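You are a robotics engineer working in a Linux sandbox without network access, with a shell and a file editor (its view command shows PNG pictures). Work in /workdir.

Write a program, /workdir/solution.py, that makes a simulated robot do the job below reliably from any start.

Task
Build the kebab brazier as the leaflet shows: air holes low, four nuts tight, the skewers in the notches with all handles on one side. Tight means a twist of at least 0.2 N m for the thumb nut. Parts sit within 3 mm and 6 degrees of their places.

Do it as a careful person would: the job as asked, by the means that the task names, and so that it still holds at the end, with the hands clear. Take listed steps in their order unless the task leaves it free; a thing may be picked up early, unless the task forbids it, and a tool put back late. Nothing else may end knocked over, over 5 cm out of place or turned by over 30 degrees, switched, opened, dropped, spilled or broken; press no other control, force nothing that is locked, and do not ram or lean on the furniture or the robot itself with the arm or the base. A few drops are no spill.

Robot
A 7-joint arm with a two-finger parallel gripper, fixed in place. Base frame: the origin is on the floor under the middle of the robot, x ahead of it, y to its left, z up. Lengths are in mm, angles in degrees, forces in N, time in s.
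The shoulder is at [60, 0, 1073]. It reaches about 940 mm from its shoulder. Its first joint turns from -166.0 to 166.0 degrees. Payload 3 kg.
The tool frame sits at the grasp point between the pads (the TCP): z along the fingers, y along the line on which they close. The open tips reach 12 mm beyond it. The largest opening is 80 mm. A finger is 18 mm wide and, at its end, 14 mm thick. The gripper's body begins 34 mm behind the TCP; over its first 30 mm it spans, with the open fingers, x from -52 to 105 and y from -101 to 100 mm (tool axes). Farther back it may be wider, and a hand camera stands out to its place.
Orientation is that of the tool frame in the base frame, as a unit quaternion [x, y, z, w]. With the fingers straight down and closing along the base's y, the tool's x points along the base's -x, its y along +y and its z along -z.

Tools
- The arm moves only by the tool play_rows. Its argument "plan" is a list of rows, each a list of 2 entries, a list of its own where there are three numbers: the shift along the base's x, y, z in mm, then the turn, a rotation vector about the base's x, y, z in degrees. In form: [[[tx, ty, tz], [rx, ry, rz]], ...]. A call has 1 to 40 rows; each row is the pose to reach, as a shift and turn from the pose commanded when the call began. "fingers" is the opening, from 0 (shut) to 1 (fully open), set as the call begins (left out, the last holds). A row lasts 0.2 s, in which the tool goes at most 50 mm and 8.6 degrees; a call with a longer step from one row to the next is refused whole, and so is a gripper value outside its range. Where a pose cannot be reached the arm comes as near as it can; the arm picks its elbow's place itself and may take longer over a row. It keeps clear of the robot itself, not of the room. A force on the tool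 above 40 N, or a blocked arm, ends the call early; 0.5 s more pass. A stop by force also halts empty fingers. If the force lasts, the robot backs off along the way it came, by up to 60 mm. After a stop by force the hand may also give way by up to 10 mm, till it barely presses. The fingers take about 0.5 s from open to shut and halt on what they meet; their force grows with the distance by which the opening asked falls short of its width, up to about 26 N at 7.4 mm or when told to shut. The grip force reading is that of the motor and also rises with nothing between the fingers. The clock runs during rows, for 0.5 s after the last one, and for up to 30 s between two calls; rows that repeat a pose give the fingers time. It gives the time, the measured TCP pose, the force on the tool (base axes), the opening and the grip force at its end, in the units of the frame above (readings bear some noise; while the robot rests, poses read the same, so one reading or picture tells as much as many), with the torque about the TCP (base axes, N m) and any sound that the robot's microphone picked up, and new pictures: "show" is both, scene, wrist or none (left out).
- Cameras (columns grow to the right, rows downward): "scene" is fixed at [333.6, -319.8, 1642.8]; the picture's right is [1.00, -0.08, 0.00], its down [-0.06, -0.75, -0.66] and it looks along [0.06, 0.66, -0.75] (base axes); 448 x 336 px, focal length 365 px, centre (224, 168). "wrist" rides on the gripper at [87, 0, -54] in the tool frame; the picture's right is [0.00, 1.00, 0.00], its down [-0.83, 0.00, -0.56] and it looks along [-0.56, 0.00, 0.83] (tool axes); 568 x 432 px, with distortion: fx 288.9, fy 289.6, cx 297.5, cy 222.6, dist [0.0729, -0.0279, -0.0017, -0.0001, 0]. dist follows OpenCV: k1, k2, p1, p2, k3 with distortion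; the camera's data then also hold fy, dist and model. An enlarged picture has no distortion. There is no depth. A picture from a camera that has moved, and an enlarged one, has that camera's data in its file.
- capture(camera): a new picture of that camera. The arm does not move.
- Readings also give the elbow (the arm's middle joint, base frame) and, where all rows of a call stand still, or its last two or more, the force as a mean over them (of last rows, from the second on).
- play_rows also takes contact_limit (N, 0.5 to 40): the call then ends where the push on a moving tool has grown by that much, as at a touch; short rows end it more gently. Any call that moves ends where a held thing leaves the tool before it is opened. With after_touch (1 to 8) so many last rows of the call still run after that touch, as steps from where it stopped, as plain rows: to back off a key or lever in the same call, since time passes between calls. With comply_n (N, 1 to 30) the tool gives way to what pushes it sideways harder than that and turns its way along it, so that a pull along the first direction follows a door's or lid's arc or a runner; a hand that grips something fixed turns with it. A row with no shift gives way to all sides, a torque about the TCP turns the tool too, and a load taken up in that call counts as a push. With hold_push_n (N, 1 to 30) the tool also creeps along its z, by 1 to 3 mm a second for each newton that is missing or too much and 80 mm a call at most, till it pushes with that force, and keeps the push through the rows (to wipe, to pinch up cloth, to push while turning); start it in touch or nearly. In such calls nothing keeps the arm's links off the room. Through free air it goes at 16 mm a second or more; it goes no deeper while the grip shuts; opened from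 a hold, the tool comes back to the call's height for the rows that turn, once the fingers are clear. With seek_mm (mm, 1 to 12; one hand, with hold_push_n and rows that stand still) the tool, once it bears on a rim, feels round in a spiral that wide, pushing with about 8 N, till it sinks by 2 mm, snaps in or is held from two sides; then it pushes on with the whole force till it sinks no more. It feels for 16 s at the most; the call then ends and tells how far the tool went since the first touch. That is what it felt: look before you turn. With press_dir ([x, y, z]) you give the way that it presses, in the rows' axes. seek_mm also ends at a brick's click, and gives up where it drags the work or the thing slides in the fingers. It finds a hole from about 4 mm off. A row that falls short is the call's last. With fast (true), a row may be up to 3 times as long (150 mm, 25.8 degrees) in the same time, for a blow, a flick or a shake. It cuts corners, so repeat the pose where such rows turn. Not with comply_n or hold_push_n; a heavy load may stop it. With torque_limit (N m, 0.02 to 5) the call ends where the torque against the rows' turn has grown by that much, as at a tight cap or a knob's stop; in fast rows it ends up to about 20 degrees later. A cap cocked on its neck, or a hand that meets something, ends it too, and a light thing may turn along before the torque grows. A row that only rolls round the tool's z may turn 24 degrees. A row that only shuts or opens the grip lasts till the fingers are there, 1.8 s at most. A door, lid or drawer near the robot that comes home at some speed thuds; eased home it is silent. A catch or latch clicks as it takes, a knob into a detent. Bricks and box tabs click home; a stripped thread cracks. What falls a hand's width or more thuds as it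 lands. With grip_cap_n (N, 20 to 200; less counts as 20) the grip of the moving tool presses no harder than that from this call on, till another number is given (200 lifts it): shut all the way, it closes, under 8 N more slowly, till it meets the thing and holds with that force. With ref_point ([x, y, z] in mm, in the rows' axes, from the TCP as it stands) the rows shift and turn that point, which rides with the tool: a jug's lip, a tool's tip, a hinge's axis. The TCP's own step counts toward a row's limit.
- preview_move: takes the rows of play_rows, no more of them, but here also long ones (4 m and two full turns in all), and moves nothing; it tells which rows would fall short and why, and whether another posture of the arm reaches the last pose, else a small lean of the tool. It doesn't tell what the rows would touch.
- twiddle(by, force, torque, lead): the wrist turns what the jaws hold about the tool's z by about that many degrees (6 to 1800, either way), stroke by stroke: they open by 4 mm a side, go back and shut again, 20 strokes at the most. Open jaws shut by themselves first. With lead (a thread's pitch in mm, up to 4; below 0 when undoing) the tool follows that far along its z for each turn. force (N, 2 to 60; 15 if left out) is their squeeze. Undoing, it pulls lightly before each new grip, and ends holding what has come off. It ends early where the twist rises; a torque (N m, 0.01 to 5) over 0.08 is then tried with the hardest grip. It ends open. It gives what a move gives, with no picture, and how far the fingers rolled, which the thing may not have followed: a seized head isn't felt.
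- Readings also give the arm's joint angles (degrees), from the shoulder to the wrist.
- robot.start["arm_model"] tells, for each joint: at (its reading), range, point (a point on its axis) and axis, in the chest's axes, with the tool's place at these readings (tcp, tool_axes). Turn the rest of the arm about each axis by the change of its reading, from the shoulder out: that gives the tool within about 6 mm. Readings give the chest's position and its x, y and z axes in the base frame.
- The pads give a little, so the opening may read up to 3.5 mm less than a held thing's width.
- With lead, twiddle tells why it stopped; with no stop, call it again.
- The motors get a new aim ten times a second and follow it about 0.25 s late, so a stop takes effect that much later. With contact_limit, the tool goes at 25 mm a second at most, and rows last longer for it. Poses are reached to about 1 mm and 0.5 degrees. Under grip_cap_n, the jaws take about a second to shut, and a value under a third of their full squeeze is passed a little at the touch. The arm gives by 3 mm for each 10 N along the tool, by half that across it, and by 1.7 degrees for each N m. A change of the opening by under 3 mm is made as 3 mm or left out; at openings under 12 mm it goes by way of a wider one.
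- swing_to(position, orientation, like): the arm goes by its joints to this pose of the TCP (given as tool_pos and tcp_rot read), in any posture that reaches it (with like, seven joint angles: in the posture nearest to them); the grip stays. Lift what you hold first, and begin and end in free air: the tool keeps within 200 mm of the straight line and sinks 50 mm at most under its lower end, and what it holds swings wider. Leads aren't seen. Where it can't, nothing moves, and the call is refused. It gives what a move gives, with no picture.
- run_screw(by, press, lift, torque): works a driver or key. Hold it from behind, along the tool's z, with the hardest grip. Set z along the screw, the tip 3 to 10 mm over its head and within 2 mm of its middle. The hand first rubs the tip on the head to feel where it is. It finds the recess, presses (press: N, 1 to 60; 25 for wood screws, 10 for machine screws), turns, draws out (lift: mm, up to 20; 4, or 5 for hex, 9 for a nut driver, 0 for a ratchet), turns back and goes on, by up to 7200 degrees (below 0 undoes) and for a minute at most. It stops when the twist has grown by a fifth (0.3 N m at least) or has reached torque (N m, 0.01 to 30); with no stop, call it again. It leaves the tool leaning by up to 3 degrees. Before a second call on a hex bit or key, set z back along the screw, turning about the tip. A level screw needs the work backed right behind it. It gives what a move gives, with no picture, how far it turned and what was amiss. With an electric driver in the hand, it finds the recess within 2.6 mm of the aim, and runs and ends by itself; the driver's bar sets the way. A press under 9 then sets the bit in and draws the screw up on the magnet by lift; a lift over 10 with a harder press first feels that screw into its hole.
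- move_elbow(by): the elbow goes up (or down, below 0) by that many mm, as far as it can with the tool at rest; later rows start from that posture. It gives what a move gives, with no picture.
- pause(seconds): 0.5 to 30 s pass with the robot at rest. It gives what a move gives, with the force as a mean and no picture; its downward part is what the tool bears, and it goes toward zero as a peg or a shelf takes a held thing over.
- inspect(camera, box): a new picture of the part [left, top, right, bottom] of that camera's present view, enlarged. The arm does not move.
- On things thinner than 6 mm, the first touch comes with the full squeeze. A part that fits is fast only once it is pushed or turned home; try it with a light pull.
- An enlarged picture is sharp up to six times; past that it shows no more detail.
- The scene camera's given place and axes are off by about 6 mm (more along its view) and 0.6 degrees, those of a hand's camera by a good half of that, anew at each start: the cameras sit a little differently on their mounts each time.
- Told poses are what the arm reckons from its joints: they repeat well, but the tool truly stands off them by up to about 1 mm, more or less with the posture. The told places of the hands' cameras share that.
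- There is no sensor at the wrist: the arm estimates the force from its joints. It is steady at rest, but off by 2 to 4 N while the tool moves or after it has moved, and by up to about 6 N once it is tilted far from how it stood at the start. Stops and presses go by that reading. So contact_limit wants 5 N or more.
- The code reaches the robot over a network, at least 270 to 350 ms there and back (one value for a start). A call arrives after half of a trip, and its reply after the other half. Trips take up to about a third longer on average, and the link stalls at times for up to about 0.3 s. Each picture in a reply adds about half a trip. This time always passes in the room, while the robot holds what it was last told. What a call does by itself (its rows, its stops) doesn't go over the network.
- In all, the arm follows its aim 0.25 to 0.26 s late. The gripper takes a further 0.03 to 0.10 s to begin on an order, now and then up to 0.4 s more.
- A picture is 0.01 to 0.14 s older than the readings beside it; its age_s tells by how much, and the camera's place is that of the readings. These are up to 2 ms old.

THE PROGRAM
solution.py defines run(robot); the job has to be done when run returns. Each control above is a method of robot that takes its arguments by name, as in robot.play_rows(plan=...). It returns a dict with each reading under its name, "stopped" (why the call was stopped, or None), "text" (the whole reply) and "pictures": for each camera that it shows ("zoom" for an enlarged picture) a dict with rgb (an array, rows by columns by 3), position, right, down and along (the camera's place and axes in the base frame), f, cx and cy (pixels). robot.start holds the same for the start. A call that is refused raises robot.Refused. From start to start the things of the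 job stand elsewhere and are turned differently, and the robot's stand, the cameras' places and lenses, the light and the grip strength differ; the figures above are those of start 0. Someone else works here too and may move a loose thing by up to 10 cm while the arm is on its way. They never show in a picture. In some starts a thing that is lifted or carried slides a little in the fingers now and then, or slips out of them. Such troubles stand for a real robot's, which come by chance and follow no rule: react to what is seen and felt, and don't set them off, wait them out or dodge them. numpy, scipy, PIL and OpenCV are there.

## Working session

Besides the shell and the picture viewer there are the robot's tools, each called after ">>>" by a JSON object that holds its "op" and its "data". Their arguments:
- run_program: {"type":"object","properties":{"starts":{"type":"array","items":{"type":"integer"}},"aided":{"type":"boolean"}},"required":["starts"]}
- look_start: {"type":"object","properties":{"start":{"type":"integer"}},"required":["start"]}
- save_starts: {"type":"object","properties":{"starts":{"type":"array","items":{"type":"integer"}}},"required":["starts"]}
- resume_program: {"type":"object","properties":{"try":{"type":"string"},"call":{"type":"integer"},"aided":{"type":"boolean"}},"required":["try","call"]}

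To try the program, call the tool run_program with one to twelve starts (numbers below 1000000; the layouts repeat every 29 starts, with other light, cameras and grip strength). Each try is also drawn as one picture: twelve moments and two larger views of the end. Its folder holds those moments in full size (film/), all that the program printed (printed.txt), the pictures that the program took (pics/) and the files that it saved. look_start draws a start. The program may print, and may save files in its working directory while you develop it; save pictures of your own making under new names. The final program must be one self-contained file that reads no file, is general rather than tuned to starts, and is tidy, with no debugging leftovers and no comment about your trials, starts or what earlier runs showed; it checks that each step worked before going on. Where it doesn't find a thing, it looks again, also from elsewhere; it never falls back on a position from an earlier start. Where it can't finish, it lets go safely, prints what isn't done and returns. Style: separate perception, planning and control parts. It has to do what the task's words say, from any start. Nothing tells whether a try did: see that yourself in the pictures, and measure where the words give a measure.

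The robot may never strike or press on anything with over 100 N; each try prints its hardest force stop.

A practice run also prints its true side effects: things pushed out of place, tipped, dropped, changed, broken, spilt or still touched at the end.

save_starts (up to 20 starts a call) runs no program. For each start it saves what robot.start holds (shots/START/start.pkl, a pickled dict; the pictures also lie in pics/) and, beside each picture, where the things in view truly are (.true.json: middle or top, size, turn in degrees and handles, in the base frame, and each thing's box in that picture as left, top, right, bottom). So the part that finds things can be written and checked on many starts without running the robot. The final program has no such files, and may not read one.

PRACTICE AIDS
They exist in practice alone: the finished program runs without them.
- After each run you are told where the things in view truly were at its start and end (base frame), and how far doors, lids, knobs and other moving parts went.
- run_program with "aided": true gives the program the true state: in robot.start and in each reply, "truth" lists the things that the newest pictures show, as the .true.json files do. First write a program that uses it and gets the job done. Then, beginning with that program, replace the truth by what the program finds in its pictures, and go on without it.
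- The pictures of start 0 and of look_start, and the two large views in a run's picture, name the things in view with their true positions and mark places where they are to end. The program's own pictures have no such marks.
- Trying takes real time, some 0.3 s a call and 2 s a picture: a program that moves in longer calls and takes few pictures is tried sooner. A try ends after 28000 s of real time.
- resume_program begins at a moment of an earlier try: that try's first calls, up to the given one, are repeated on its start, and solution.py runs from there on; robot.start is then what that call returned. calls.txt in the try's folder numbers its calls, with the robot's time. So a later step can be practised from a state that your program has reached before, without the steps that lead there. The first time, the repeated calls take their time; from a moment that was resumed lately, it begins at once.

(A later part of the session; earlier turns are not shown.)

```bash
cd /workdir; cat runs/024_start8/out.txt | cut -c1-420; grep -A3 "PLAN #479" runs/023_start1/out.txt
```

```text
  66   see #42 nut 34/39 [-0.7  0.2  0.   0. ] 
  73 nut plain 1.5 0  z 766.6 [ 0.8 -1.   1. ] [ 0.8 -0.9  1.1] 25.0 34.5 
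  80 nut plain -1.5 0  z 766.9 [ 1.2 -0.8  1.7] [ 0.7 -0.8  1.7] 25.0 34.5 
  86 nut plain 0 0  z 766.1 [ 0.7 -0.5  0. ] [ 1.1 -0.4  0.4] 25.0 34.6 
  93 nut plain 3 0  z 766.9 [0.7 0.3 2.7] [0.6 0.1 1.8] 25.0 33.7 
 100 nut plain -3 0  z 766.6 [ 1.  -0.1  0.4] [1.2 0.  0.7] 25.0 33.9 
 106 nut plain 1.5 0  z 766.4 [ 0.4  0.3 -0.7] [ 0.8  0.2 -0.3] 25.0 33.9 
 113 nut plain -1.5 0  z 766.5 [ 0.  -0.3  0.9] [ 0.5 -0.5  1.1] 25.0 34.0 
 120 nut plain 0 0  z 766.3 [ 0.6 -1.4  1.7] [ 0.8 -1.6  2. ] 25.0 34.0 
 126 nut plain 3 0  z 766.8 [1.1 0.1 0.2] [ 1.1 -0.1  0.7] 25.0 33.6 
 133 nut plain -3 0  z 767.0 [ 0.9 -0.8  0.1] [ 1.4 -1.2  0.4] 25.0 33.8 
 140 nut cap 1.5 0  z 767.0 [ 1.9  0.1 -0.1] [1.5 0.1 0.3] 24.7 33.7 
 146 nut cap -1.5 0  z 766.4 [-0.2 -0.8  2. ] [-0.3 -1.1  2.1] 24.7 33.9 
 153 nut cap 0 0  z 767.0 [0.2 1.2 1.3] [0.2 1.2 1.3] 24.7 33.9 
 160 nut cap 3 0  z 766.8 [1.3 0.2 0.9] [1.  0.9 1.6] 24.7 33.5 
 167 nut cap -3 0  z 767.2 [1.5 0.3 1.6] [ 2.2 -0.7  3.1] 24.7 34.0 
 173 nut cap 1.5 0  z 766.9 [-0.7  0.6  0.8] [-0.1 -0.4  0.9] 24.4 34.4 
 180 nut cap -1.5 0  z 766.3 [ 1.  -0.8  1. ] [ 0.9 -0.9  1.1] 24.4 33.8 
 186 nut cap 0 0  z 766.9 [1.9 0.9 1.3] [1.8 0.8 1.1] 24.4 33.8 
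 193 nut cap 3 0  z 767.0 [-0.1 -1.2  1.9] [-0.5 -1.2  1.5] 24.4 33.7 
 200 nut cap -3 0  z 766.2 [ 0.5 -0.1  1.3] [ 0.6 -0.1  1.7] 24.4 34.8 
 208   see #127 skewer 120/132 [-0.1  0.7 -0.2 -0.1] 
 216 skewer plain 1.5 1.5  z 755.2 [ 1.2 -0.3  1.5] [ 1.1 -0.5  1.5] 14.8 33.9 
 223 skewer plain -1.5 1.5  z 756.0 [ 1.7 -0.1  1.8] [1.9 0.2 2. ] 14.8 34.0 
 230 skewer plain 0 1.5  z 755.3 [ 0.6 -0.5  0.9] [ 0.9 -0.6  1.2] 14.8 33.7 
 236 skewer plain 3 1.5  z 755.6 [-0.9 -1.   1.1] [-0.6 -0.7  1.3] 14.8 34.1 
 243 skewer plain -3 1.5  z 755.2 [ 0.7 -1.4  2. ] [ 0.7 -1.4  1.9] 14.8 33.9 
 250 skewer plain 1.5 -1  z 753.1 [-0.8 -0.9  3. ] [ 0.9 -0.7  1.8] 14.8 33.5 
 256 skewer plain -1.5 -1  z 753.1 [ 0.4 -1.9  1.1] [ 0.  -1.9  0.9] 14.8 34.2 
 263 skewer plain 0 -1  z 753.4 [ 1.2 -1.1  1.8] [ 1.4 -1.2  1.9] 14.8 34.1 
 270 skewer plain 3 -1  z 753.3 [ 0.3 -1.6  2.1] [ 1.2 -1.3  2.1] 14.8 34.0 
 276 skewer plain -3 -1 touch z 753.2 [0.9 0.  1.1] [0.9 0.3 1.4] 14.8 33.9 
 283 skewer cap 1.5 1.5  z 755.2 [0.6 0.6 0.5] [0.7 0.3 0.5] 14.8 33.5 
 290 skewer cap -1.5 1.5  z 755.5 [ 1.3 -1.5  0.1] [ 1.3 -1.3  0.2] 14.8 33.7 
 296 skewer cap 0 1.5  z 755.5 [0.9 0.  2.1] [ 1.  -0.3  1.7] 14.8 33.6 
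 304 skewer cap 3 1.5  z 755.7 [ 1.2 -1.8  2.3] [ 1.5 -2.1  2.1] 14.8 33.9 
 310 skewer cap -3 1.5  z 755.5 [ 2.1 -0.7  2.2] [ 2.  -0.4  2.3] 14.8 34.1 
 317 skewer cap 1.5 -1  z 753.2 [ 0.3 -2.   2. ] [ 0.5 -1.6  1.6] 14.8 34.2 
 324 skewer cap -1.5 -1  z 753.1 [ 1.  -2.2  1.7] [ 1.2 -2.3  2. ] 14.8 34.2 
 330 skewer cap 0 -1  z 753.0 [-0.1 -1.1  3.3] [ 0.6 -1.8  1.8] 14.8 33.9 
 337 skewer cap 3 -1  z 753.4 [ 1.5 -2.6  2.8] [ 1.7 -2.2  2.6] 14.8 33.8 
 344 skewer cap -3 -1  z 753.1 [ 0.4 -2.6  2.2] [ 0.3 -2.   1. ] 14.8 33.8 
 348 END cpu 0
1402 PLAN #479 skewer [458.  12.   3.] -> base [ 76. -24.  89.] (x-108 z5 y180 r0 p-6) cost 24 open 36.0 29.0
1406   see #482 skewer 97/107 [0.6 1.4 0.1 0.6] ERR [ 2.3  2.3 -2.4] yaw 0.5 tilt 1/2
1409   see #484 skewer 89/117 [2.3 0.1 0.1 0.1] ERR [ 4.2  3.7 -2.3] yaw 0.6 tilt 1/2
1415   grasped 14.6
```

```bash
cd /workdir; ls; wc -l src/*.py
```

```text
dev
pics
runs
shots
solution.py
src
start0
tmp
   19 src/00_head.py
  176 src/10_geometry.py
   58 src/15_colours.py
  157 src/20_parts.py
  212 src/30_camera.py
   85 src/35_search.py
   74 src/40_calibration.py
  162 src/45_scene.py
   35 src/47_tracking.py
   83 src/50_kinematics.py
   44 src/55_grips.py
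  269 src/60_planner.py
  102 src/70_arm.py
   71 src/75_survey.py
  192 src/80_handler.py
   60 src/90_builder.py
 1799 total
```

```bash
cd /workdir; cat src/00_head.py src/10_geometry.py src/15_colours.py src/20_parts.py
```

```text
"""Builds the kebab brazier of the leaflet. Lengths are in mm, angles in degrees, forces in N."""

from collections import namedtuple
from copy import copy
from itertools import product

import cv2
import numpy as np
from scipy.ndimage import gaussian_filter1d, minimum_filter1d
from scipy.spatial import cKDTree
from scipy.spatial.transform import Rotation


class Setback(Exception):
    """Something did not work out; place is where things may no longer be as they were."""

    def __init__(self, reason, place=None):
        super().__init__(reason)
        self.place = place
# ----------------------------------------------------------------------------
# Geometry: poses are 4 x 4 matrices, shapes are lists of convex vertex sets
# ----------------------------------------------------------------------------

UP = np.array([0.0, 0.0, 1.0])
CUBE = np.array(list(product((-1.0, 1.0), repeat=3)))


def pose(position=(0, 0, 0), rotation=None):
    result = np.eye(4)
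    result[:3, 3] = position
    if rotation is not None:
        result[:3, :3] = rotation
    return result


def shift(x=0.0, y=0.0, z=0.0):
    return pose((x, y, z))


def turn(x=0.0, y=0.0, z=0.0):
    """The pose of a rotation vector in degrees."""
    return pose(rotation=cv2.Rodrigues(np.radians([x, y, z]))[0])


def level_pose(x, y, z, yaw):
    return shift(x, y, z) @ turn(z=yaw)


def nudge(step):
    """The pose of a six-vector: shift in mm, then rotation vector in degrees."""
    return shift(*step[:3]) @ turn(*step[3:6])


def inverse(frame):
    return pose(-frame[:3, :3].T @ frame[:3, 3], frame[:3, :3].T)


def transform(frame, points):
    return np.asarray(points, float) @ frame[:3, :3].T + frame[:3, 3]


def rotation_between(start, end):
    """Rotation vector in degrees, base axes, that takes one pose's axes to the other's."""
    return np.degrees(cv2.Rodrigues(end[:3, :3] @ start[:3, :3].T)[0][:, 0])


def distance(first, second):
    return float(np.linalg.norm(first[:3, 3] - second[:3, 3]))


def angle(first, second):
    return float(np.linalg.norm(rotation_between(first, second)))


def blend(start, end, share):
    rotation = turn(*(rotation_between(start, end) * share))[:3, :3] @ start[:3, :3]
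    return pose(start[:3, 3] + (end[:3, 3] - start[:3, 3]) * share, rotation)


def bearing(vector):
    return float(np.degrees(np.arctan2(vector[1], vector[0])))


def yaw_of(frame):
    return bearing(frame[:3, 0])


def tilt_of(frame):
    return float(np.degrees(np.arccos(np.clip(frame[2, 2], -1, 1))))


def heading(degrees):
    return np.array([np.cos(np.radians(degrees)), np.sin(np.radians(degrees)), 0.0])


def wrap(degrees, period=360.0):
    return (degrees + period / 2) % period - period / 2


def unit(vector):
    return vector / (np.linalg.norm(vector, axis=-1, keepdims=True) + 1e-12)


def downward(position, yaw, pitch=0.0, roll=0.0):
    """Tool pose with the fingers down and the camera toward yaw; pitch raises the camera."""
    return level_pose(*position, yaw) @ turn(x=180) @ turn(x=roll) @ turn(y=pitch)


def box(xs, ys, zs):
    return np.array([(x, y, z) for x in xs for y in ys for z in zs], float)


def lathe(*rings, centre=(0, 0), sides=24):
    """A convex solid of revolution about z, from (radius, z) rings."""
    angles = np.arange(sides) * 2 * np.pi / sides
    return np.vstack([np.c_[centre[0] + radius * np.cos(angles), centre[1] + radius * np.sin(angles),
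                            np.full(sides, z)] for radius, z in rings])


def placed(frame, shape):
    return [transform(frame, piece) for piece in shape]


def both(value):
    return (-value, value)


def spaced(low, high, step):
    return np.linspace(low, high, int(np.ceil(abs(high - low) / step - 1e-6)) + 1)


class Solid:
    """A union of boxes, for telling what touches and what hides a point."""

    def __init__(self, frames, halves):
        self.frames = np.reshape(frames, (-1, 4, 4))
        self.halves = np.reshape(halves, (-1, 3))

    @classmethod
    def of(cls, *extents):
        extents = np.array(extents, float)
        return cls([pose(extent.mean(1)) for extent in extents], np.ptp(extents, axis=2) / 2)

    @classmethod
    def union(cls, solids):
        solids = [cls([], []), *solids]
        return cls(np.vstack([solid.frames for solid in solids]), np.vstack([solid.halves for solid in solids]))

    def __add__(self, other):
        return Solid.union([self, other])

    def at(self, frame):
        return Solid(frame @ self.frames, self.halves)

    def grown(self, margin):
        return Solid(self.frames, np.maximum(self.halves + margin, 0))

    def local(self, points):
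        return (np.reshape(points, (1, -1, 3)) - self.frames[:, None, :3, 3]) @ self.frames[:, :3, :3]

    def corners(self):
        return list((CUBE * self.halves[:, None]) @ self.frames[:, :3, :3].swapaxes(1, 2) + self.frames[:, None, :3, 3])

    def skin(self, step):
        """Points all over the surface."""
        points = []
        for frame, half in zip(self.frames, self.halves):
            lines = [spaced(-size, size, step) for size in half]
            for axis in range(3):
                points.append(transform(frame, box(*lines[:axis], both(half[axis]), *lines[axis + 1:])))
        return np.unique(np.round(np.vstack(points), 2), axis=0)

    def gap(self, columns):
        """The least distance to any of the points (3 x n); below 0 if one lies inside."""
        axes = self.frames[:, :3, :3].swapaxes(1, 2)
        beyond = np.abs(axes @ columns - axes @ self.frames[:, :3, 3:]) - self.halves[:, :, None]
        depth = beyond.max(1).min(initial=np.inf)
        return float(depth if depth <= 0 else np.sqrt((np.maximum(beyond, 0) ** 2).sum(1).min(initial=np.inf)))

    def contains(self, points):
        return np.any(np.all(np.abs(self.local(points)) <= self.halves[:, None], axis=2), axis=0)

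    def hides(self, eye, points, margin=0.0):
        start = self.local(eye)
        way = self.local(points) - start + 1e-9
        reach = (self.halves[:, None] + margin) / np.abs(way)
        enter, leave = (-start / way - reach).max(2), (-start / way + reach).min(2)
        return np.any((enter < leave) & (enter < 1) & (leave > 0), axis=0)


NOTHING = Solid.union([])


def lowest(solid):
    return np.vstack(solid.corners())[:, 2].min()
# ----------------------------------------------------------------------------
# Colours, in pictures that are balanced to make the table a neutral 1
# ----------------------------------------------------------------------------

Colour = namedtuple("Colour", "likeness contrast")


def ramp(value, none, full):
    return np.clip((value - none) / (full - none), 0, 1)


def excess(rgb, first, second):
    return (rgb[..., first] - rgb[..., second]) / (rgb[..., first] + rgb[..., second] + 0.08)


def tinted(rgb, lowest, highest, strength):
    """Likeness to a warm colour whose hue (0 red, 90 yellow) lies in a range."""
    reddish, yellowish = excess(rgb, 0, 1), excess(rgb, 1, 2)
    hue = np.degrees(np.arctan2(yellowish, reddish))
    return (ramp(np.hypot(reddish, yellowish), 0.6 * strength, strength)
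            * ramp(hue, lowest - 4, lowest + 4) * ramp(hue, highest + 4, highest - 4))


def logarithm(rgb):
    return np.log(np.maximum(rgb, 0) + 0.05)


def darkness(rgb):
    return -logarithm(rgb.mean(-1)) / 1.4


def gleam(rgb):
    """Likeness to a thin line that is colder and lighter than both its sides."""
    return ramp(cv2.morphologyEx(excess(rgb, 2, 0) - 0.3 * darkness(rgb), cv2.MORPH_TOPHAT, np.ones((9, 9))), 0.03, 0.15)


def glinting(measure):
    """A measure with the pale highlights in it filled in."""
    disc = cv2.getStructuringElement(cv2.MORPH_ELLIPSE, (15, 15))

    def filled(rgb):
        plain = measure(rgb).astype(np.float32)
        return plain + ramp(rgb.mean(-1), 0.9, 1.1) * (cv2.morphologyEx(plain, cv2.MORPH_CLOSE, disc) - plain)

    return filled


BLACK = Colour(lambda rgb: ramp(rgb.mean(-1), 0.62, 0.45) * ramp(excess(rgb, 0, 2), 0.15, 0.05), darkness)
INK = Colour(lambda rgb: ramp(rgb.mean(-1), 0.75, 0.5), darkness)
RED = Colour(lambda rgb: tinted(rgb, -40, 30, 0.3), lambda rgb: 2 * excess(rgb, 0, 1))
BROWN = Colour(lambda rgb: tinted(rgb, 33, 60, 0.2), lambda rgb: 2.5 * excess(rgb, 0, 1) + 0.5 * darkness(rgb))
WOOD = Colour(lambda rgb: tinted(rgb, 50, 82, 0.22), lambda rgb: 1.8 * excess(rgb, 0, 2) + 0.3 * darkness(rgb))
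BRASS = Colour(glinting(lambda rgb: tinted(rgb, 72, 100, 0.2)),
               glinting(lambda rgb: 0.7 * np.tanh(4 * excess(rgb, 1, 2))))
STEEL = Colour(lambda rgb: ramp(excess(rgb, 2, 0), 0.02, 0.06) * ramp(rgb.mean(-1), 0.3, 0.45),
               lambda rgb: 2.5 * excess(rgb, 2, 0))
GLEAM = Colour(gleam, STEEL.contrast)
MIRROR = Colour(None, None)
# ----------------------------------------------------------------------------
# The things of the job. Each has its origin under its middle and x along its length.
# ----------------------------------------------------------------------------

Feature = namedtuple("Feature", "shape colour")
Patch = namedtuple("Patch", "solid colour")
CORNERS = [(1, 1), (-1, 1), (-1, -1), (1, -1)]
ROD_X, ROD_Y, ROD_TOP = 115.0, 55.0, 100.0
FLOOR = 18.0
WALL = 62.0
NOTCH_PITCH = 38.0
SLOT_PITCH = 42.0
NUT_TRAVEL = 6.8


class Kind:
    """What one kind of thing looks like and takes up."""

    def __init__(self, name, solid, features, patches, folds=2, stances=(np.eye(4),)):
        self.name = name
        self.solid = solid
        self.features = features
        self.patches = patches
        self.folds = folds
        self.stances = list(stances)
        corners = np.vstack(solid.corners())
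        self.middle = (corners.min(0) + corners.max(0)) / 2
        self.size = np.ptp(corners, axis=0)
        self.skin = solid.skin(10.0 if self.size.max() > 300 else 5.0)

    def twins(self, frame):
        """The poses in which the thing looks the same."""
        return [frame @ turn(z=360 * index / self.folds) for index in range(self.folds)]


class Thing:
    """One thing; its carrier is the base or the rack, if it sits in one of them."""

    def __init__(self, kind, frame, carrier=None):
        self.kind = kind
        self.pose = self.home = frame
        self.carrier = carrier

    @property
    def centre(self):
        return transform(self.pose, self.kind.middle)

    @property
    def solid(self):
        return self.kind.solid.at(self.pose)

    @property
    def skin(self):
        return transform(self.pose, self.kind.skin)


def base_kind():
    tray = Solid.of((both(130.6), both(71), (13.7, 23.5)))
    rods = Solid.of(*[((ROD_X * x - 3, ROD_X * x + 3), (ROD_Y * y - 3, ROD_Y * y + 3), (FLOOR, ROD_TOP))
                      for x, y in CORNERS])
    return Kind("base", tray + rods, [Feature(tray.corners(), BLACK)], [Patch(tray, BLACK)])


def post_kind():
    block = np.vstack([box((2.5, 11), (2.5, 11), (0, 53)), box((3.8, 9.7), (3.8, 9.7), [WALL])])
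    shape = [block * (x, y, 1) for x, y in CORNERS] + [lathe((6, 0), (6, 61))]
    solid = Solid.of((both(11), both(11), (0, WALL)))
    return Kind("post", solid, [Feature(shape, RED)], [Patch(solid, RED)], folds=4)


def plate_kind(name, length):
    solid = Solid.of((both(length / 2), both(1.25), (0, 60)))
    edge = box(both(length / 2), both(1.25), (59.9, 60))
    sheet = np.vstack([box(both(length / 2), both(1.25), (5, 60)), box(both(length / 2 - 2.5), both(1.25), [0])])
    return Kind(name, solid, [Feature([edge], STEEL), Feature([sheet], MIRROR)], [Patch(solid, STEEL)])


def grate_kind():
    bars = Solid.of((both(100), both(42), (0, 12)))
    handle = Solid.of((both(34), both(4), (12, 51)))
    return Kind("grate", bars + handle, [Feature(bars.corners(), BLACK)], [Patch(bars, BLACK)])


def rail_kind():
    bar = Solid.of((both(127), both(11), (0, 6)))
    ends = np.r_[-102.5, NOTCH_PITCH * np.arange(-2, 3), 102.5]
    teeth = [np.vstack([box((left + 3.5, right - 3.5), both(3), (6, 13)), box((left + 7.5, right - 7.5), both(3), [18])])
             for left, right in zip(ends, ends[1:])]
    return Kind("rail", bar + Solid.of((both(99), both(3), (6, 18))), [Feature(bar.corners() + teeth, BLACK)],
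                [Patch(bar, BLACK)])


def nut_kind():
    shape = [lathe((13.3, 14.5), (13.3, 24), (11.2, 26)), lathe((7, 0), (7, 15)), lathe((9, 0), (9, 5))]
    head = Solid.of((both(13.5), both(8), (14.5, 26)), (both(8), both(13.5), (14.5, 26)))
    return Kind("nut", head + Solid.of((both(8), both(8), (0, 14.5))), [Feature(shape, BRASS)],
                [Patch(head, BRASS)], folds=24)


def skewer_kind():
    """Unlike the others, a skewer has its origin on its axis. The point is at +x."""
    handle = Solid.of(((-120.5, -57), both(8), both(8)))
    blade = Solid.of(((-57, 120), both(2.5), both(2.5)))
    grip = transform(turn(y=90), lathe((6, -120.5), (8, -117), (8, -60), (6.5, -57)))
    steel = np.vstack([box((-57, 108), both(2.5), both(2.5)), [(120, 0, 0)]])
    stances = [shift(-90, 0, height) @ turn(y=dip) @ shift(90) for height, dip in ((9, 1.9), (24.5, 0), (13, -12))]
    return Kind("skewer", handle + blade, [Feature([grip], BROWN), Feature([steel], MIRROR)],
                [Patch(handle, BROWN)], 1, stances)


def rack_kind():
    bars = Solid.of(*[(both(114), (SLOT_PITCH * slot + side * 2.1, SLOT_PITCH * slot + side * 12)[::side], (0, 22))
                      for slot in (-1, 0, 1) for side in (-1, 1)])
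    whole = Solid.of((both(114), both(54), (0, 22)))
    middle_plate = Solid.of((both(108), both(1.5), (64, 65)))
    return Kind("rack", bars + Solid.of((both(114), both(54), (0, 5))), [Feature(whole.corners(), WOOD)],
                [Patch(whole, WOOD), Patch(middle_plate, GLEAM)])


def rest_kind():
    bars = Solid.of(*[(both(104), (55 * side - 7, 55 * side + 7), (0, 22)) for side in (-1, 1)],
                    *[((86 * side - 7, 86 * side + 7), both(48), (0, 10)) for side in (-1, 1)])
    return Kind("skewer rest", bars, [Feature(bars.corners(), WOOD)], [Patch(bars, WOOD)])


def leaflet_kind():
    lean = turn(x=60)
    sheet = Solid.of((both(214), (0, 305), (-4, 0))).at(lean)
    figures = Solid.of(((65, 140), (33, 75), (0, 0)), ((-147, -57), (25, 80), (0, 0))).at(lean)
    face = transform(lean, box(both(214), (0, 305), [0]))
    return Kind("leaflet", sheet, [Feature([face], MIRROR)], [Patch(figures, INK)], folds=1)


BASE, POST, GRATE, RAIL, NUT, SKEWER = base_kind(), post_kind(), grate_kind(), rail_kind(), nut_kind(), skewer_kind()
LONG_PLATE, SHORT_PLATE = plate_kind("long plate", 216), plate_kind("short plate", 96)
PLATES = (LONG_PLATE, SHORT_PLATE)
RACK, REST, LEAFLET = rack_kind(), rest_kind(), leaflet_kind()
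RACK_LOAD = [(LONG_PLATE, shift(0, 0, 5)), (LONG_PLATE, shift(0, SLOT_PITCH, 5)),
             (SHORT_PLATE, shift(-64, -SLOT_PITCH, 5)), (SHORT_PLATE, shift(64, -SLOT_PITCH, 5))]


def pad_solid(opening):
    return Solid.of(*[(both(9), (side * opening / 2, side * (opening / 2 + 9.1))[::side], (-4.7, 10.05))
                      for side in (-1, 1)])


def finger_solid(opening):
    half = opening / 2
    return Solid.of(*[extent for side in (-1, 1) for extent in (
        (both(9), (side * half, side * (half + 14))[::side], (-5, 12)),
        (both(9), (side * (half + 5), side * (half + 21))[::side], (-15, -5)),
        (both(10), (side * (half + 5), side * (half + 26))[::side], (-34, -15)))])


HAND_BODY = Solid.of((both(24), both(101), (-50, -34)), (both(32), both(101), (-105, -50)),
                     ((-52, -30), both(16), (-72, -35)), ((72, 110), both(16), (-80, -46)),
                     ((30, 80), both(10), (-95, -60)), (both(55), both(55), (-260, -105)))
```

```bash
cd /workdir; cat src/30_camera.py src/35_search.py src/40_calibration.py
```

```text
# ----------------------------------------------------------------------------
# Perception: pictures, and the fit of a known shape to its outline in them
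# ----------------------------------------------------------------------------

class View:
    """A straightened, balanced picture with its camera's pose and what of the hand is in the way."""

    def __init__(self, picture, correction=np.eye(4), balance=np.ones(3), hand=NOTHING):
        self.focal = np.array([picture["f"], picture.get("fy", picture["f"])], float)
        self.centre = np.array([picture["cx"], picture["cy"]], float) - 0.5
        self.size = np.array(picture["rgb"].shape[1::-1])
        self.matrix = np.r_[np.c_[np.diag(self.focal), self.centre], [UP]]
        columns, rows = cv2.initUndistortRectifyMap(self.matrix, np.array(picture.get("dist", np.zeros(5)), float),
                                                    None, self.matrix, tuple(self.size), cv2.CV_32FC1)
        straight = cv2.remap(picture["rgb"], columns, rows, cv2.INTER_CUBIC, borderMode=cv2.BORDER_REPLICATE)
        self.rgb = straight.astype(np.float32) * np.float32(balance)
        self.valid = (columns > 1) & (columns < self.size[0] - 2) & (rows > 1) & (rows < self.size[1] - 2)
        left, _, right = np.linalg.svd(np.array([picture["right"], picture["down"], picture["along"]], float).T)
        self.told = pose(picture["position"], left @ right)
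        self.pose = self.told @ correction
        self.hand = hand
        self.cues = {}

    @property
    def position(self):
        return self.pose[:3, 3]

    def cue(self, measure):
        if measure not in self.cues:
            self.cues[measure] = measure(cv2.GaussianBlur(self.rgb, (0, 0), 0.7)).astype(np.float32)
        return self.cues[measure]

    def pixels(self, local):
        return local[..., :2] / np.maximum(local[..., 2:], 1e-3) * self.focal + self.centre

    def project(self, points):
        return self.pixels(transform(inverse(self.pose), points))

    def rays(self, pixels):
        """Directions in the camera's frame, 1 deep."""
        return np.c_[(np.reshape(pixels, (-1, 2)) - self.centre) / self.focal, np.ones(np.size(pixels) // 2)]

    def at_height(self, pixels, height):
        rays = self.rays(pixels) @ self.pose[:3, :3].T
        return self.position + rays * ((height - self.position[2]) / np.minimum(rays[:, 2], -1e-3))[:, None]

    def pixel_size(self, point):
        return float(np.linalg.norm(point - self.position) / self.focal[0])

    def mask(self, solid):
        """The pixels that a solid covers."""
        image = np.zeros(self.rgb.shape[:2], np.uint8)
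        for corners in map(rim, solid.at(inverse(self.pose)).corners()):
            if corners is not None:
                cv2.fillConvexPoly(image, np.round(np.clip(self.pixels(corners), -3e4, 3e4)).astype(np.int32), 1)
        return image

    def clear(self):
        """1 where the picture shows the room, 0 where it shows the hand or nothing."""
        if "clear" not in self.cues:
            blocked = cv2.dilate(self.mask(self.hand), np.ones((5, 5), np.uint8)) > 0
            self.cues["clear"] = (self.valid & ~blocked).astype(np.float32)
        return self.cues["clear"]


def sample(image, pixels):
    """Interpolated values at pixels; 0 outside of the picture."""
    pixels = np.atleast_2d(np.float32(np.clip(pixels, -100, 1e4)))
    if not pixels.size:
        return np.zeros(pixels.shape[:-1] + image.shape[2:])
    values = cv2.remap(image, pixels.reshape(len(pixels), -1, 2), None, cv2.INTER_LINEAR)
    return values.reshape(pixels.shape[:-1] + image.shape[2:])


def rim(piece, near=8.0):
    """The corners, in order, of the outline of a convex piece that is given in a camera's frame."""
    ahead, behind = piece[piece[:, 2] >= near], piece[piece[:, 2] < near]
    if len(ahead) and len(behind):
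        share = (ahead[:, None, 2:] - near) / (ahead[:, None, 2:] - behind[None, :, 2:])
        ahead = np.vstack([ahead, (ahead[:, None] * (1 - share) + behind[None] * share).reshape(-1, 3)])
    if len(ahead) < 3:
        return None
    order = cv2.convexHull((1000 * ahead[:, :2] / ahead[:, 2:]).astype(np.float32), returnPoints=False)[:, 0]
    return ahead[order] if len(order) > 2 else None


def outline(view, shape, frame, others=NOTHING, spacing=4.0):
    """Points of a shape's visible outline (in its own frame), their pixels and outward normals."""
    to_camera = inverse(view.pose) @ frame
    rims = [corners for corners in map(rim, placed(to_camera, shape)) if corners is not None]
    flats = [view.pixels(corners) for corners in rims]
    sides = [np.roll(flat, -1, 0) - flat for flat in flats]
    outwards = [unit(np.c_[side[:, 1], -side[:, 0]]) for side in sides]
    points, normals, owners = [np.zeros((0, 3))], [np.zeros((0, 2))], [np.zeros(0)]
    for index, (corners, side) in enumerate(zip(rims, sides)):
        run = np.r_[0, np.cumsum(np.linalg.norm(side, axis=1))]
        marks = np.arange(min(spacing, run[-1]) / 2, run[-1], spacing)
        first = np.clip(np.searchsorted(run, marks) - 1, 0, None)
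        start, end = corners[first], np.roll(corners, -1, 0)[first]
        share = ((marks - run[first]) / np.diff(run)[first])[:, None]
        share = share / end[:, 2:] / (share / end[:, 2:] + (1 - share) / start[:, 2:])
        points.append(start + (end - start) * share)
        normals.append(outwards[index][first])
        owners.append(np.full(len(marks), index))
    points, normals, owners = map(np.concatenate, (points, normals, owners))
    pixels = view.pixels(points)
    keep = sample(view.clear(), pixels[:, None] + normals[:, None] * [[-3], [3]]).min(1, initial=1) > 0.99
    for index, (flat, outward) in enumerate(zip(flats, outwards)):
        keep &= (owners == index) | np.any((pixels + 2.5 * normals) @ outward.T > np.sum(flat * outward, 1), axis=1)
    keep[keep] = ~others.hides(view.position, transform(view.pose, points[keep]), 1.0)
    return transform(inverse(to_camera), points[keep]), pixels[keep], normals[keep]


def find_edges(view, colour, pixels, normals, reach):
    """How far along each normal the colour ends, in pixels; NaN where no edge shows."""
    if not len(pixels):
        return np.zeros(0)
    steps = np.arange(-np.ceil(reach) - 4, np.ceil(reach) + 4.1, 0.5)
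    lines = pixels[:, None] + normals[:, None] * steps[None, :, None]
    if colour is MIRROR:
        slopes = gaussian_filter1d(sample(view.cue(logarithm), lines), 2.0, axis=1, order=1)
        drop = 7.0 * np.linalg.norm(slopes + 1.5 * (slopes - slopes.mean(2, keepdims=True)), axis=2)
    else:
        drop = -6.5 * gaussian_filter1d(sample(view.cue(colour.contrast), lines), 2.0, axis=1, order=1)
    usable = minimum_filter1d(sample(view.clear(), lines), 9, axis=1) > 0.99
    peaks = usable & (np.abs(steps) <= reach) & (drop >= np.roll(drop, 1, 1)) & (drop >= np.roll(drop, -1, 1))
    merit = np.where(peaks, drop, 0) * (1 - 0.4 * np.abs(steps) / reach)
    best = np.clip(merit.argmax(1), 8, len(steps) - 9)
    rows = np.arange(len(best))[:, None]
    found = merit.max(1) > 0.12

    # Colour ratios are not linear in the blur, so the edge itself is placed by plain intensity.
    window = sample(view.rgb, lines)[rows, best[:, None] + np.arange(-8, 9)]
    contrast = unit(window[:, 2:5].mean(1) - window[:, 12:15].mean(1))
    slope = -gaussian_filter1d(np.einsum("nsc,nc->ns", window, contrast), 1.4, axis=1, order=1)
    peak = slope[:, 5:12].argmax(1) + 5
    before, at, after = slope[rows, peak[:, None] + np.arange(-1, 2)].T
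    fraction = np.clip(0.5 * (before - after) / np.minimum(before - 2 * at + after, -1e-6), -1, 1)
    return np.where(found, steps[best] + 0.5 * (peak - 8 + fraction), np.nan)


Edges = namedtuple("Edges", "points pixels normals")


class Fit(namedtuple("Fit", "pose count tried")):
    """A pose, with the number of outline points that agree with it and of those that should show."""

    @property
    def support(self):
        return self.count / max(self.tried, 1)


def match_outline(view, features, frame, reach, others=NOTHING):
    """The edges near the expected outlines, and the number of outline points that were tried."""
    matches, tried = [], 0
    for feature in features:
        points, pixels, normals = outline(view, feature.shape, frame, others)
        offsets = find_edges(view, feature.colour, pixels, normals, reach)
        good = np.isfinite(offsets)
        matches.append((points[good], (pixels + normals * offsets[:, None])[good], normals[good]))
        tried += len(points)
    return Edges(*map(np.vstack, zip(*matches))), tried


def edge_errors(view, to_camera, edges):
    return np.sum((view.pixels(transform(to_camera, edges.points)) - edges.pixels) * edges.normals, axis=1)


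def robust_solve(errors, start, spread, scale, rounds=4):
    """Gauss-Newton with outliers weighted down and a prior of that spread about zero."""
    values = np.array(start, float)
    prior = 1.0 / np.asarray(spread, float) ** 2
    error = errors(values)
    jacobian = np.stack([(errors(values + 0.01 * axis) - error) / 0.01 for axis in np.eye(len(values))], 1)
    for _ in range(rounds):
        weighted = jacobian.T / (1 + (error / scale) ** 2) ** 2 / max(scale, 1.0) ** 2
        values -= np.linalg.solve(weighted @ jacobian + np.diag(prior), weighted @ error + prior * values)
        error = errors(values)
    return values


def fit_pose(views, features, guess, spread, search, pivot=np.eye(4), others=NOTHING):
    """Refine a thing's pose from its outlines.

    spread is the expected error of the guess along and about the axes of pivot (a frame on the
    thing), 0 where it is exact. search is how far off, in mm, the outline may lie at first.
    """
    spread = np.asarray(spread, float)
    free = spread > 0

    def moved(values):
        step = np.zeros(6)
        step[free] = values
        return guess @ pivot @ nudge(step) @ inverse(pivot)

    def errors(values):
        frame = moved(values)
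        return np.concatenate([edge_errors(view, camera @ frame, edges)
                               for view, camera, (edges, _) in zip(views, cameras, matches)])

    cameras = [inverse(view.pose) for view in views]
    grains = [view.pixel_size(transform(guess, pivot[:3, 3])) for view in views]
    finest = min(grains, default=1.0)
    values = np.zeros(free.sum())
    for reach in np.geomspace(max(search / finest, 3.0), 2.5, 2 + int(np.log2(1 + search / finest))):
        matches = [match_outline(view, features, moved(values), max(reach * finest / grain, 2.5), others)
                   for view, grain in zip(views, grains)]
        tried = sum(count for _, count in matches)
        if sum(len(edges.points) for edges, _ in matches) < 6:
            return Fit(guess, 0, tried)
        values = robust_solve(errors, values, spread[free], max(0.55 * reach, 0.8))
    return Fit(moved(values), int(np.sum(np.abs(errors(values)) < max(1.2, 0.25 / finest))), tried)
# ----------------------------------------------------------------------------
# Perception: finding things by the colours that several pictures agree on
# ----------------------------------------------------------------------------

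def spread_out(points, count):
    """Some of the points, as far from each other as may be."""
    chosen = [int(np.linalg.norm(points - points.mean(0), axis=1).argmin())]
    gaps = np.full(len(points), np.inf)
    while len(chosen) < min(count, len(points)):
        gaps = np.minimum(gaps, np.linalg.norm(points - points[chosen[-1]], axis=1))
        chosen.append(int(gaps.argmax()))
    return points[chosen]


def probe_points(patch, margin=7.0, count=30):
    """Points within a coloured solid and points just beside it, as seen from above."""
    within = patch.grown(-3).skin(4.0)
    skin = patch.skin(3.0)
    around = (skin[:, None] + margin * np.array([heading(way) for way in range(0, 360, 45)])).reshape(-1, 3)
    beside = around[cKDTree(skin[:, :2]).query(around[:, :2])[0] > margin - 1]
    return spread_out(within, count), spread_out(beside, count)


class ColourSpace:
    """How much each point over the table looks like a colour, as a mean over the pictures that show it."""

    STOREY = 4.0

    def __init__(self, views, centre, reach, height=104.0, cell=2.5):
        self.views = views
        self.origin = np.array(centre, float) - (reach, reach, 0)
        self.step = np.array([cell, cell, self.STOREY])
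        self.shape = np.array([2 * reach / cell + 1, 2 * reach / cell + 1, height / self.STOREY + 1]).astype(int)
        self.volumes = {}
        self.coverage = self.gather([view.clear() for view in views], 20.0)

    def gather(self, images, gain, divisor=None):
        volume = np.zeros(self.shape[::-1], np.uint8)
        for storey in range(self.shape[2]):
            plane = np.c_[np.diag(self.step)[:, :2], self.origin + UP * storey * self.STOREY]
            total = np.zeros(self.shape[1::-1], np.float32)
            for view, image in zip(self.views, images):
                mapping = view.matrix @ inverse(view.pose)[:3] @ np.vstack([plane, UP])
                total += cv2.warpPerspective(image, mapping, tuple(self.shape[:2]),
                                             flags=cv2.INTER_LINEAR | cv2.WARP_INVERSE_MAP)
            volume[storey] = np.clip(total * gain / (1 if divisor is None else np.maximum(divisor[storey], 10)), 0, 255)
        return volume

    def volume(self, colour):
        if colour not in self.volumes:
            images = [view.cue(colour.likeness) * view.clear() for view in self.views]
            self.volumes[colour] = self.gather(images, 255 * 20.0, self.coverage)
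        return self.volumes[colour]

    def cells(self, points):
        cells = np.clip(np.rint((points - self.origin) / self.step).astype(int), 0, self.shape - 1)
        return (cells[..., 2] * self.shape[1] + cells[..., 1]) * self.shape[0] + cells[..., 0]

    def search(self, patches, stance, folds, least=0.25):
        """Poses of a stance that put the patches on their colours, with their scores, the best first."""
        solids = [patch.solid.at(stance) for patch in patches]
        probes = [probe_points(solid, 3 * self.step[0]) for solid in solids]
        anchor = probes[0][0][0]
        storey = int(np.clip(round(anchor[2] / self.STOREY), 0, self.shape[2] - 1))
        rows, columns = np.nonzero(self.volume(patches[0].colour)[storey] > 100)
        chosen = (rows + columns) % 2 == 0 if len(rows) > 3000 else slice(None)
        seeds = np.c_[columns, rows, 0 * rows][chosen] * self.step + self.origin
        to_anchor = shift(-anchor[0], -anchor[1])
        radius = np.linalg.norm((probes[0][1] - anchor)[:, :2], axis=1).max()
        yaws = np.arange(0, 360 / folds, np.degrees(1.6 * self.step[0] / radius))
        middle = self.origin + self.step * (self.shape // 2) * (1, 1, 0)
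        starts = self.cells(seeds)[:, None] - self.cells(middle)
        scores = np.zeros((len(yaws), len(seeds)))
        for (index, yaw), (patch, sides) in product(enumerate(yaws), zip(patches, probes)):
            for sign, points in zip((1, -1), sides):
                cells = starts + self.cells(transform(level_pose(*middle, yaw) @ to_anchor, points))
                scores[index] += sign * self.volume(patch.colour).take(cells, mode="clip").mean(1)
        best, turns, found = scores.max(0) / 255 / len(patches), yaws[scores.argmax(0)], []
        while len(best) and best.max() > least and len(found) < 25:
            index = best.argmax()
            frame = level_pose(*seeds[index], turns[index]) @ to_anchor
            found.append((float(best[index]), frame @ stance))
            best[solids[0].at(frame).grown(6).contains(seeds + UP * anchor[2])] = 0
            best[index] = 0
        return found
# ----------------------------------------------------------------------------
# Perception: where the hand's camera truly sits
# ----------------------------------------------------------------------------

Shot = namedtuple("Shot", "picture tool opening")


def table_balance(pictures, centre):
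    """Gains that make the table round a point neutral and about 1 bright."""
    around = box(spaced(-250, 250, 8), spaced(-200, 200, 8), [0]) @ turn(z=bearing(centre) + 90)[:3, :3].T + centre
    colours = np.vstack([sample(view.rgb, view.project(around)) for view in map(View, pictures)])
    colours = colours[colours.min(1) > 0]
    brightness = colours.mean(1)
    return 1.1 / np.median(colours[brightness >= np.median(brightness)], axis=0)


def pad_view(shots, balance):
    """The pads on a light ground, merged from many pictures, with the camera shifted so that they fit."""
    picture, tool, opening = shots[0]
    merged = np.percentile([shot.picture["rgb"] for shot in shots], 85, axis=0).astype(np.float32)
    view = View(dict(picture, rgb=merged), balance=balance)
    brightness = view.rgb.mean(2)
    expected = [view.mask(Solid(frame, half).at(tool))
                for frame, half in zip(pad_solid(opening).frames, pad_solid(opening).halves)]
    seen = []
    for mask in expected:
        window = cv2.dilate(mask, np.ones((91, 91), np.uint8)) > 0
        dark = window & (brightness < np.percentile(brightness[window], (8, 40)).mean())
        _, labels, sizes, _ = cv2.connectedComponentsWithStats(dark.astype(np.uint8))
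        if len(sizes) < 2:
            raise Setback("the pads do not show")
        seen.append(labels == 1 + sizes[1:, cv2.CC_STAT_AREA].argmax())

    def midpoint(masks):
        rays = view.rays([np.argwhere(mask).mean(0)[::-1] for mask in masks])
        return rays.mean(0) * (opening + 9) / abs(rays[1, 0] - rays[0, 0])

    view.pose = view.told @ pose(midpoint(expected) - midpoint(seen))
    view.hand = Solid.of((both(10), both(opening / 2 + 2), (-5, 13))).at(tool)
    return view


def calibrate(views, pads, shot, base):
    """The correction of the camera's told pose and the base's pose, from the outlines of base and pads."""
    first = inverse(pads.told) @ pads.pose
    half = shot.opening / 2
    outer = [np.vstack([box([9], (half, half + 9.09), (-4.68, 10.04)), box([-9], (half, half + 8.1), [-4.68])])]
    pad_features = [Feature([piece * (1, side, 1) for piece in outer for side in (-1, 1)], BLACK)]
    spread = np.r_[[3, 3, 3, 0.5, 0.5, 0.5], [10, 10, 10, 5], [0.5, 0.5, 0.5, 0.06, 0.06, 0.06] * len(views)]

    def unpack(values):
        correction = first @ nudge(values[:6])
        cameras = [view.told @ nudge(own) @ correction for view, own in zip(views, values[10:].reshape(-1, 6))]
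        frame = base @ level_pose(*values[6:10])
        return correction, cameras + [pads.told @ correction], [frame] * len(views) + [shot.tool]

    def errors(values):
        return np.concatenate([edge_errors(view, inverse(camera) @ frame, edges)
                               for view, edges, camera, frame in zip(everything, matches, *unpack(values)[1:])])

    everything = views + [pads]
    values = np.zeros(len(spread))
    for reach in (10, 6, 3, 2.5):
        matches = []
        for view, camera, frame in zip(everything, *unpack(values)[1:]):
            view.pose = camera
            matches.append(match_outline(view, pad_features if view is pads else BASE.features, frame, reach)[0])
        values = robust_solve(errors, values, spread, max(0.55 * reach, 0.8))
    correction, cameras, frames = unpack(values)
    for view, camera in zip(everything, cameras):
        view.pose = camera
    if np.median(np.abs(errors(values))) > 0.6:
        raise Setback("the pictures of the base do not agree")
    return correction, frames[0]
```

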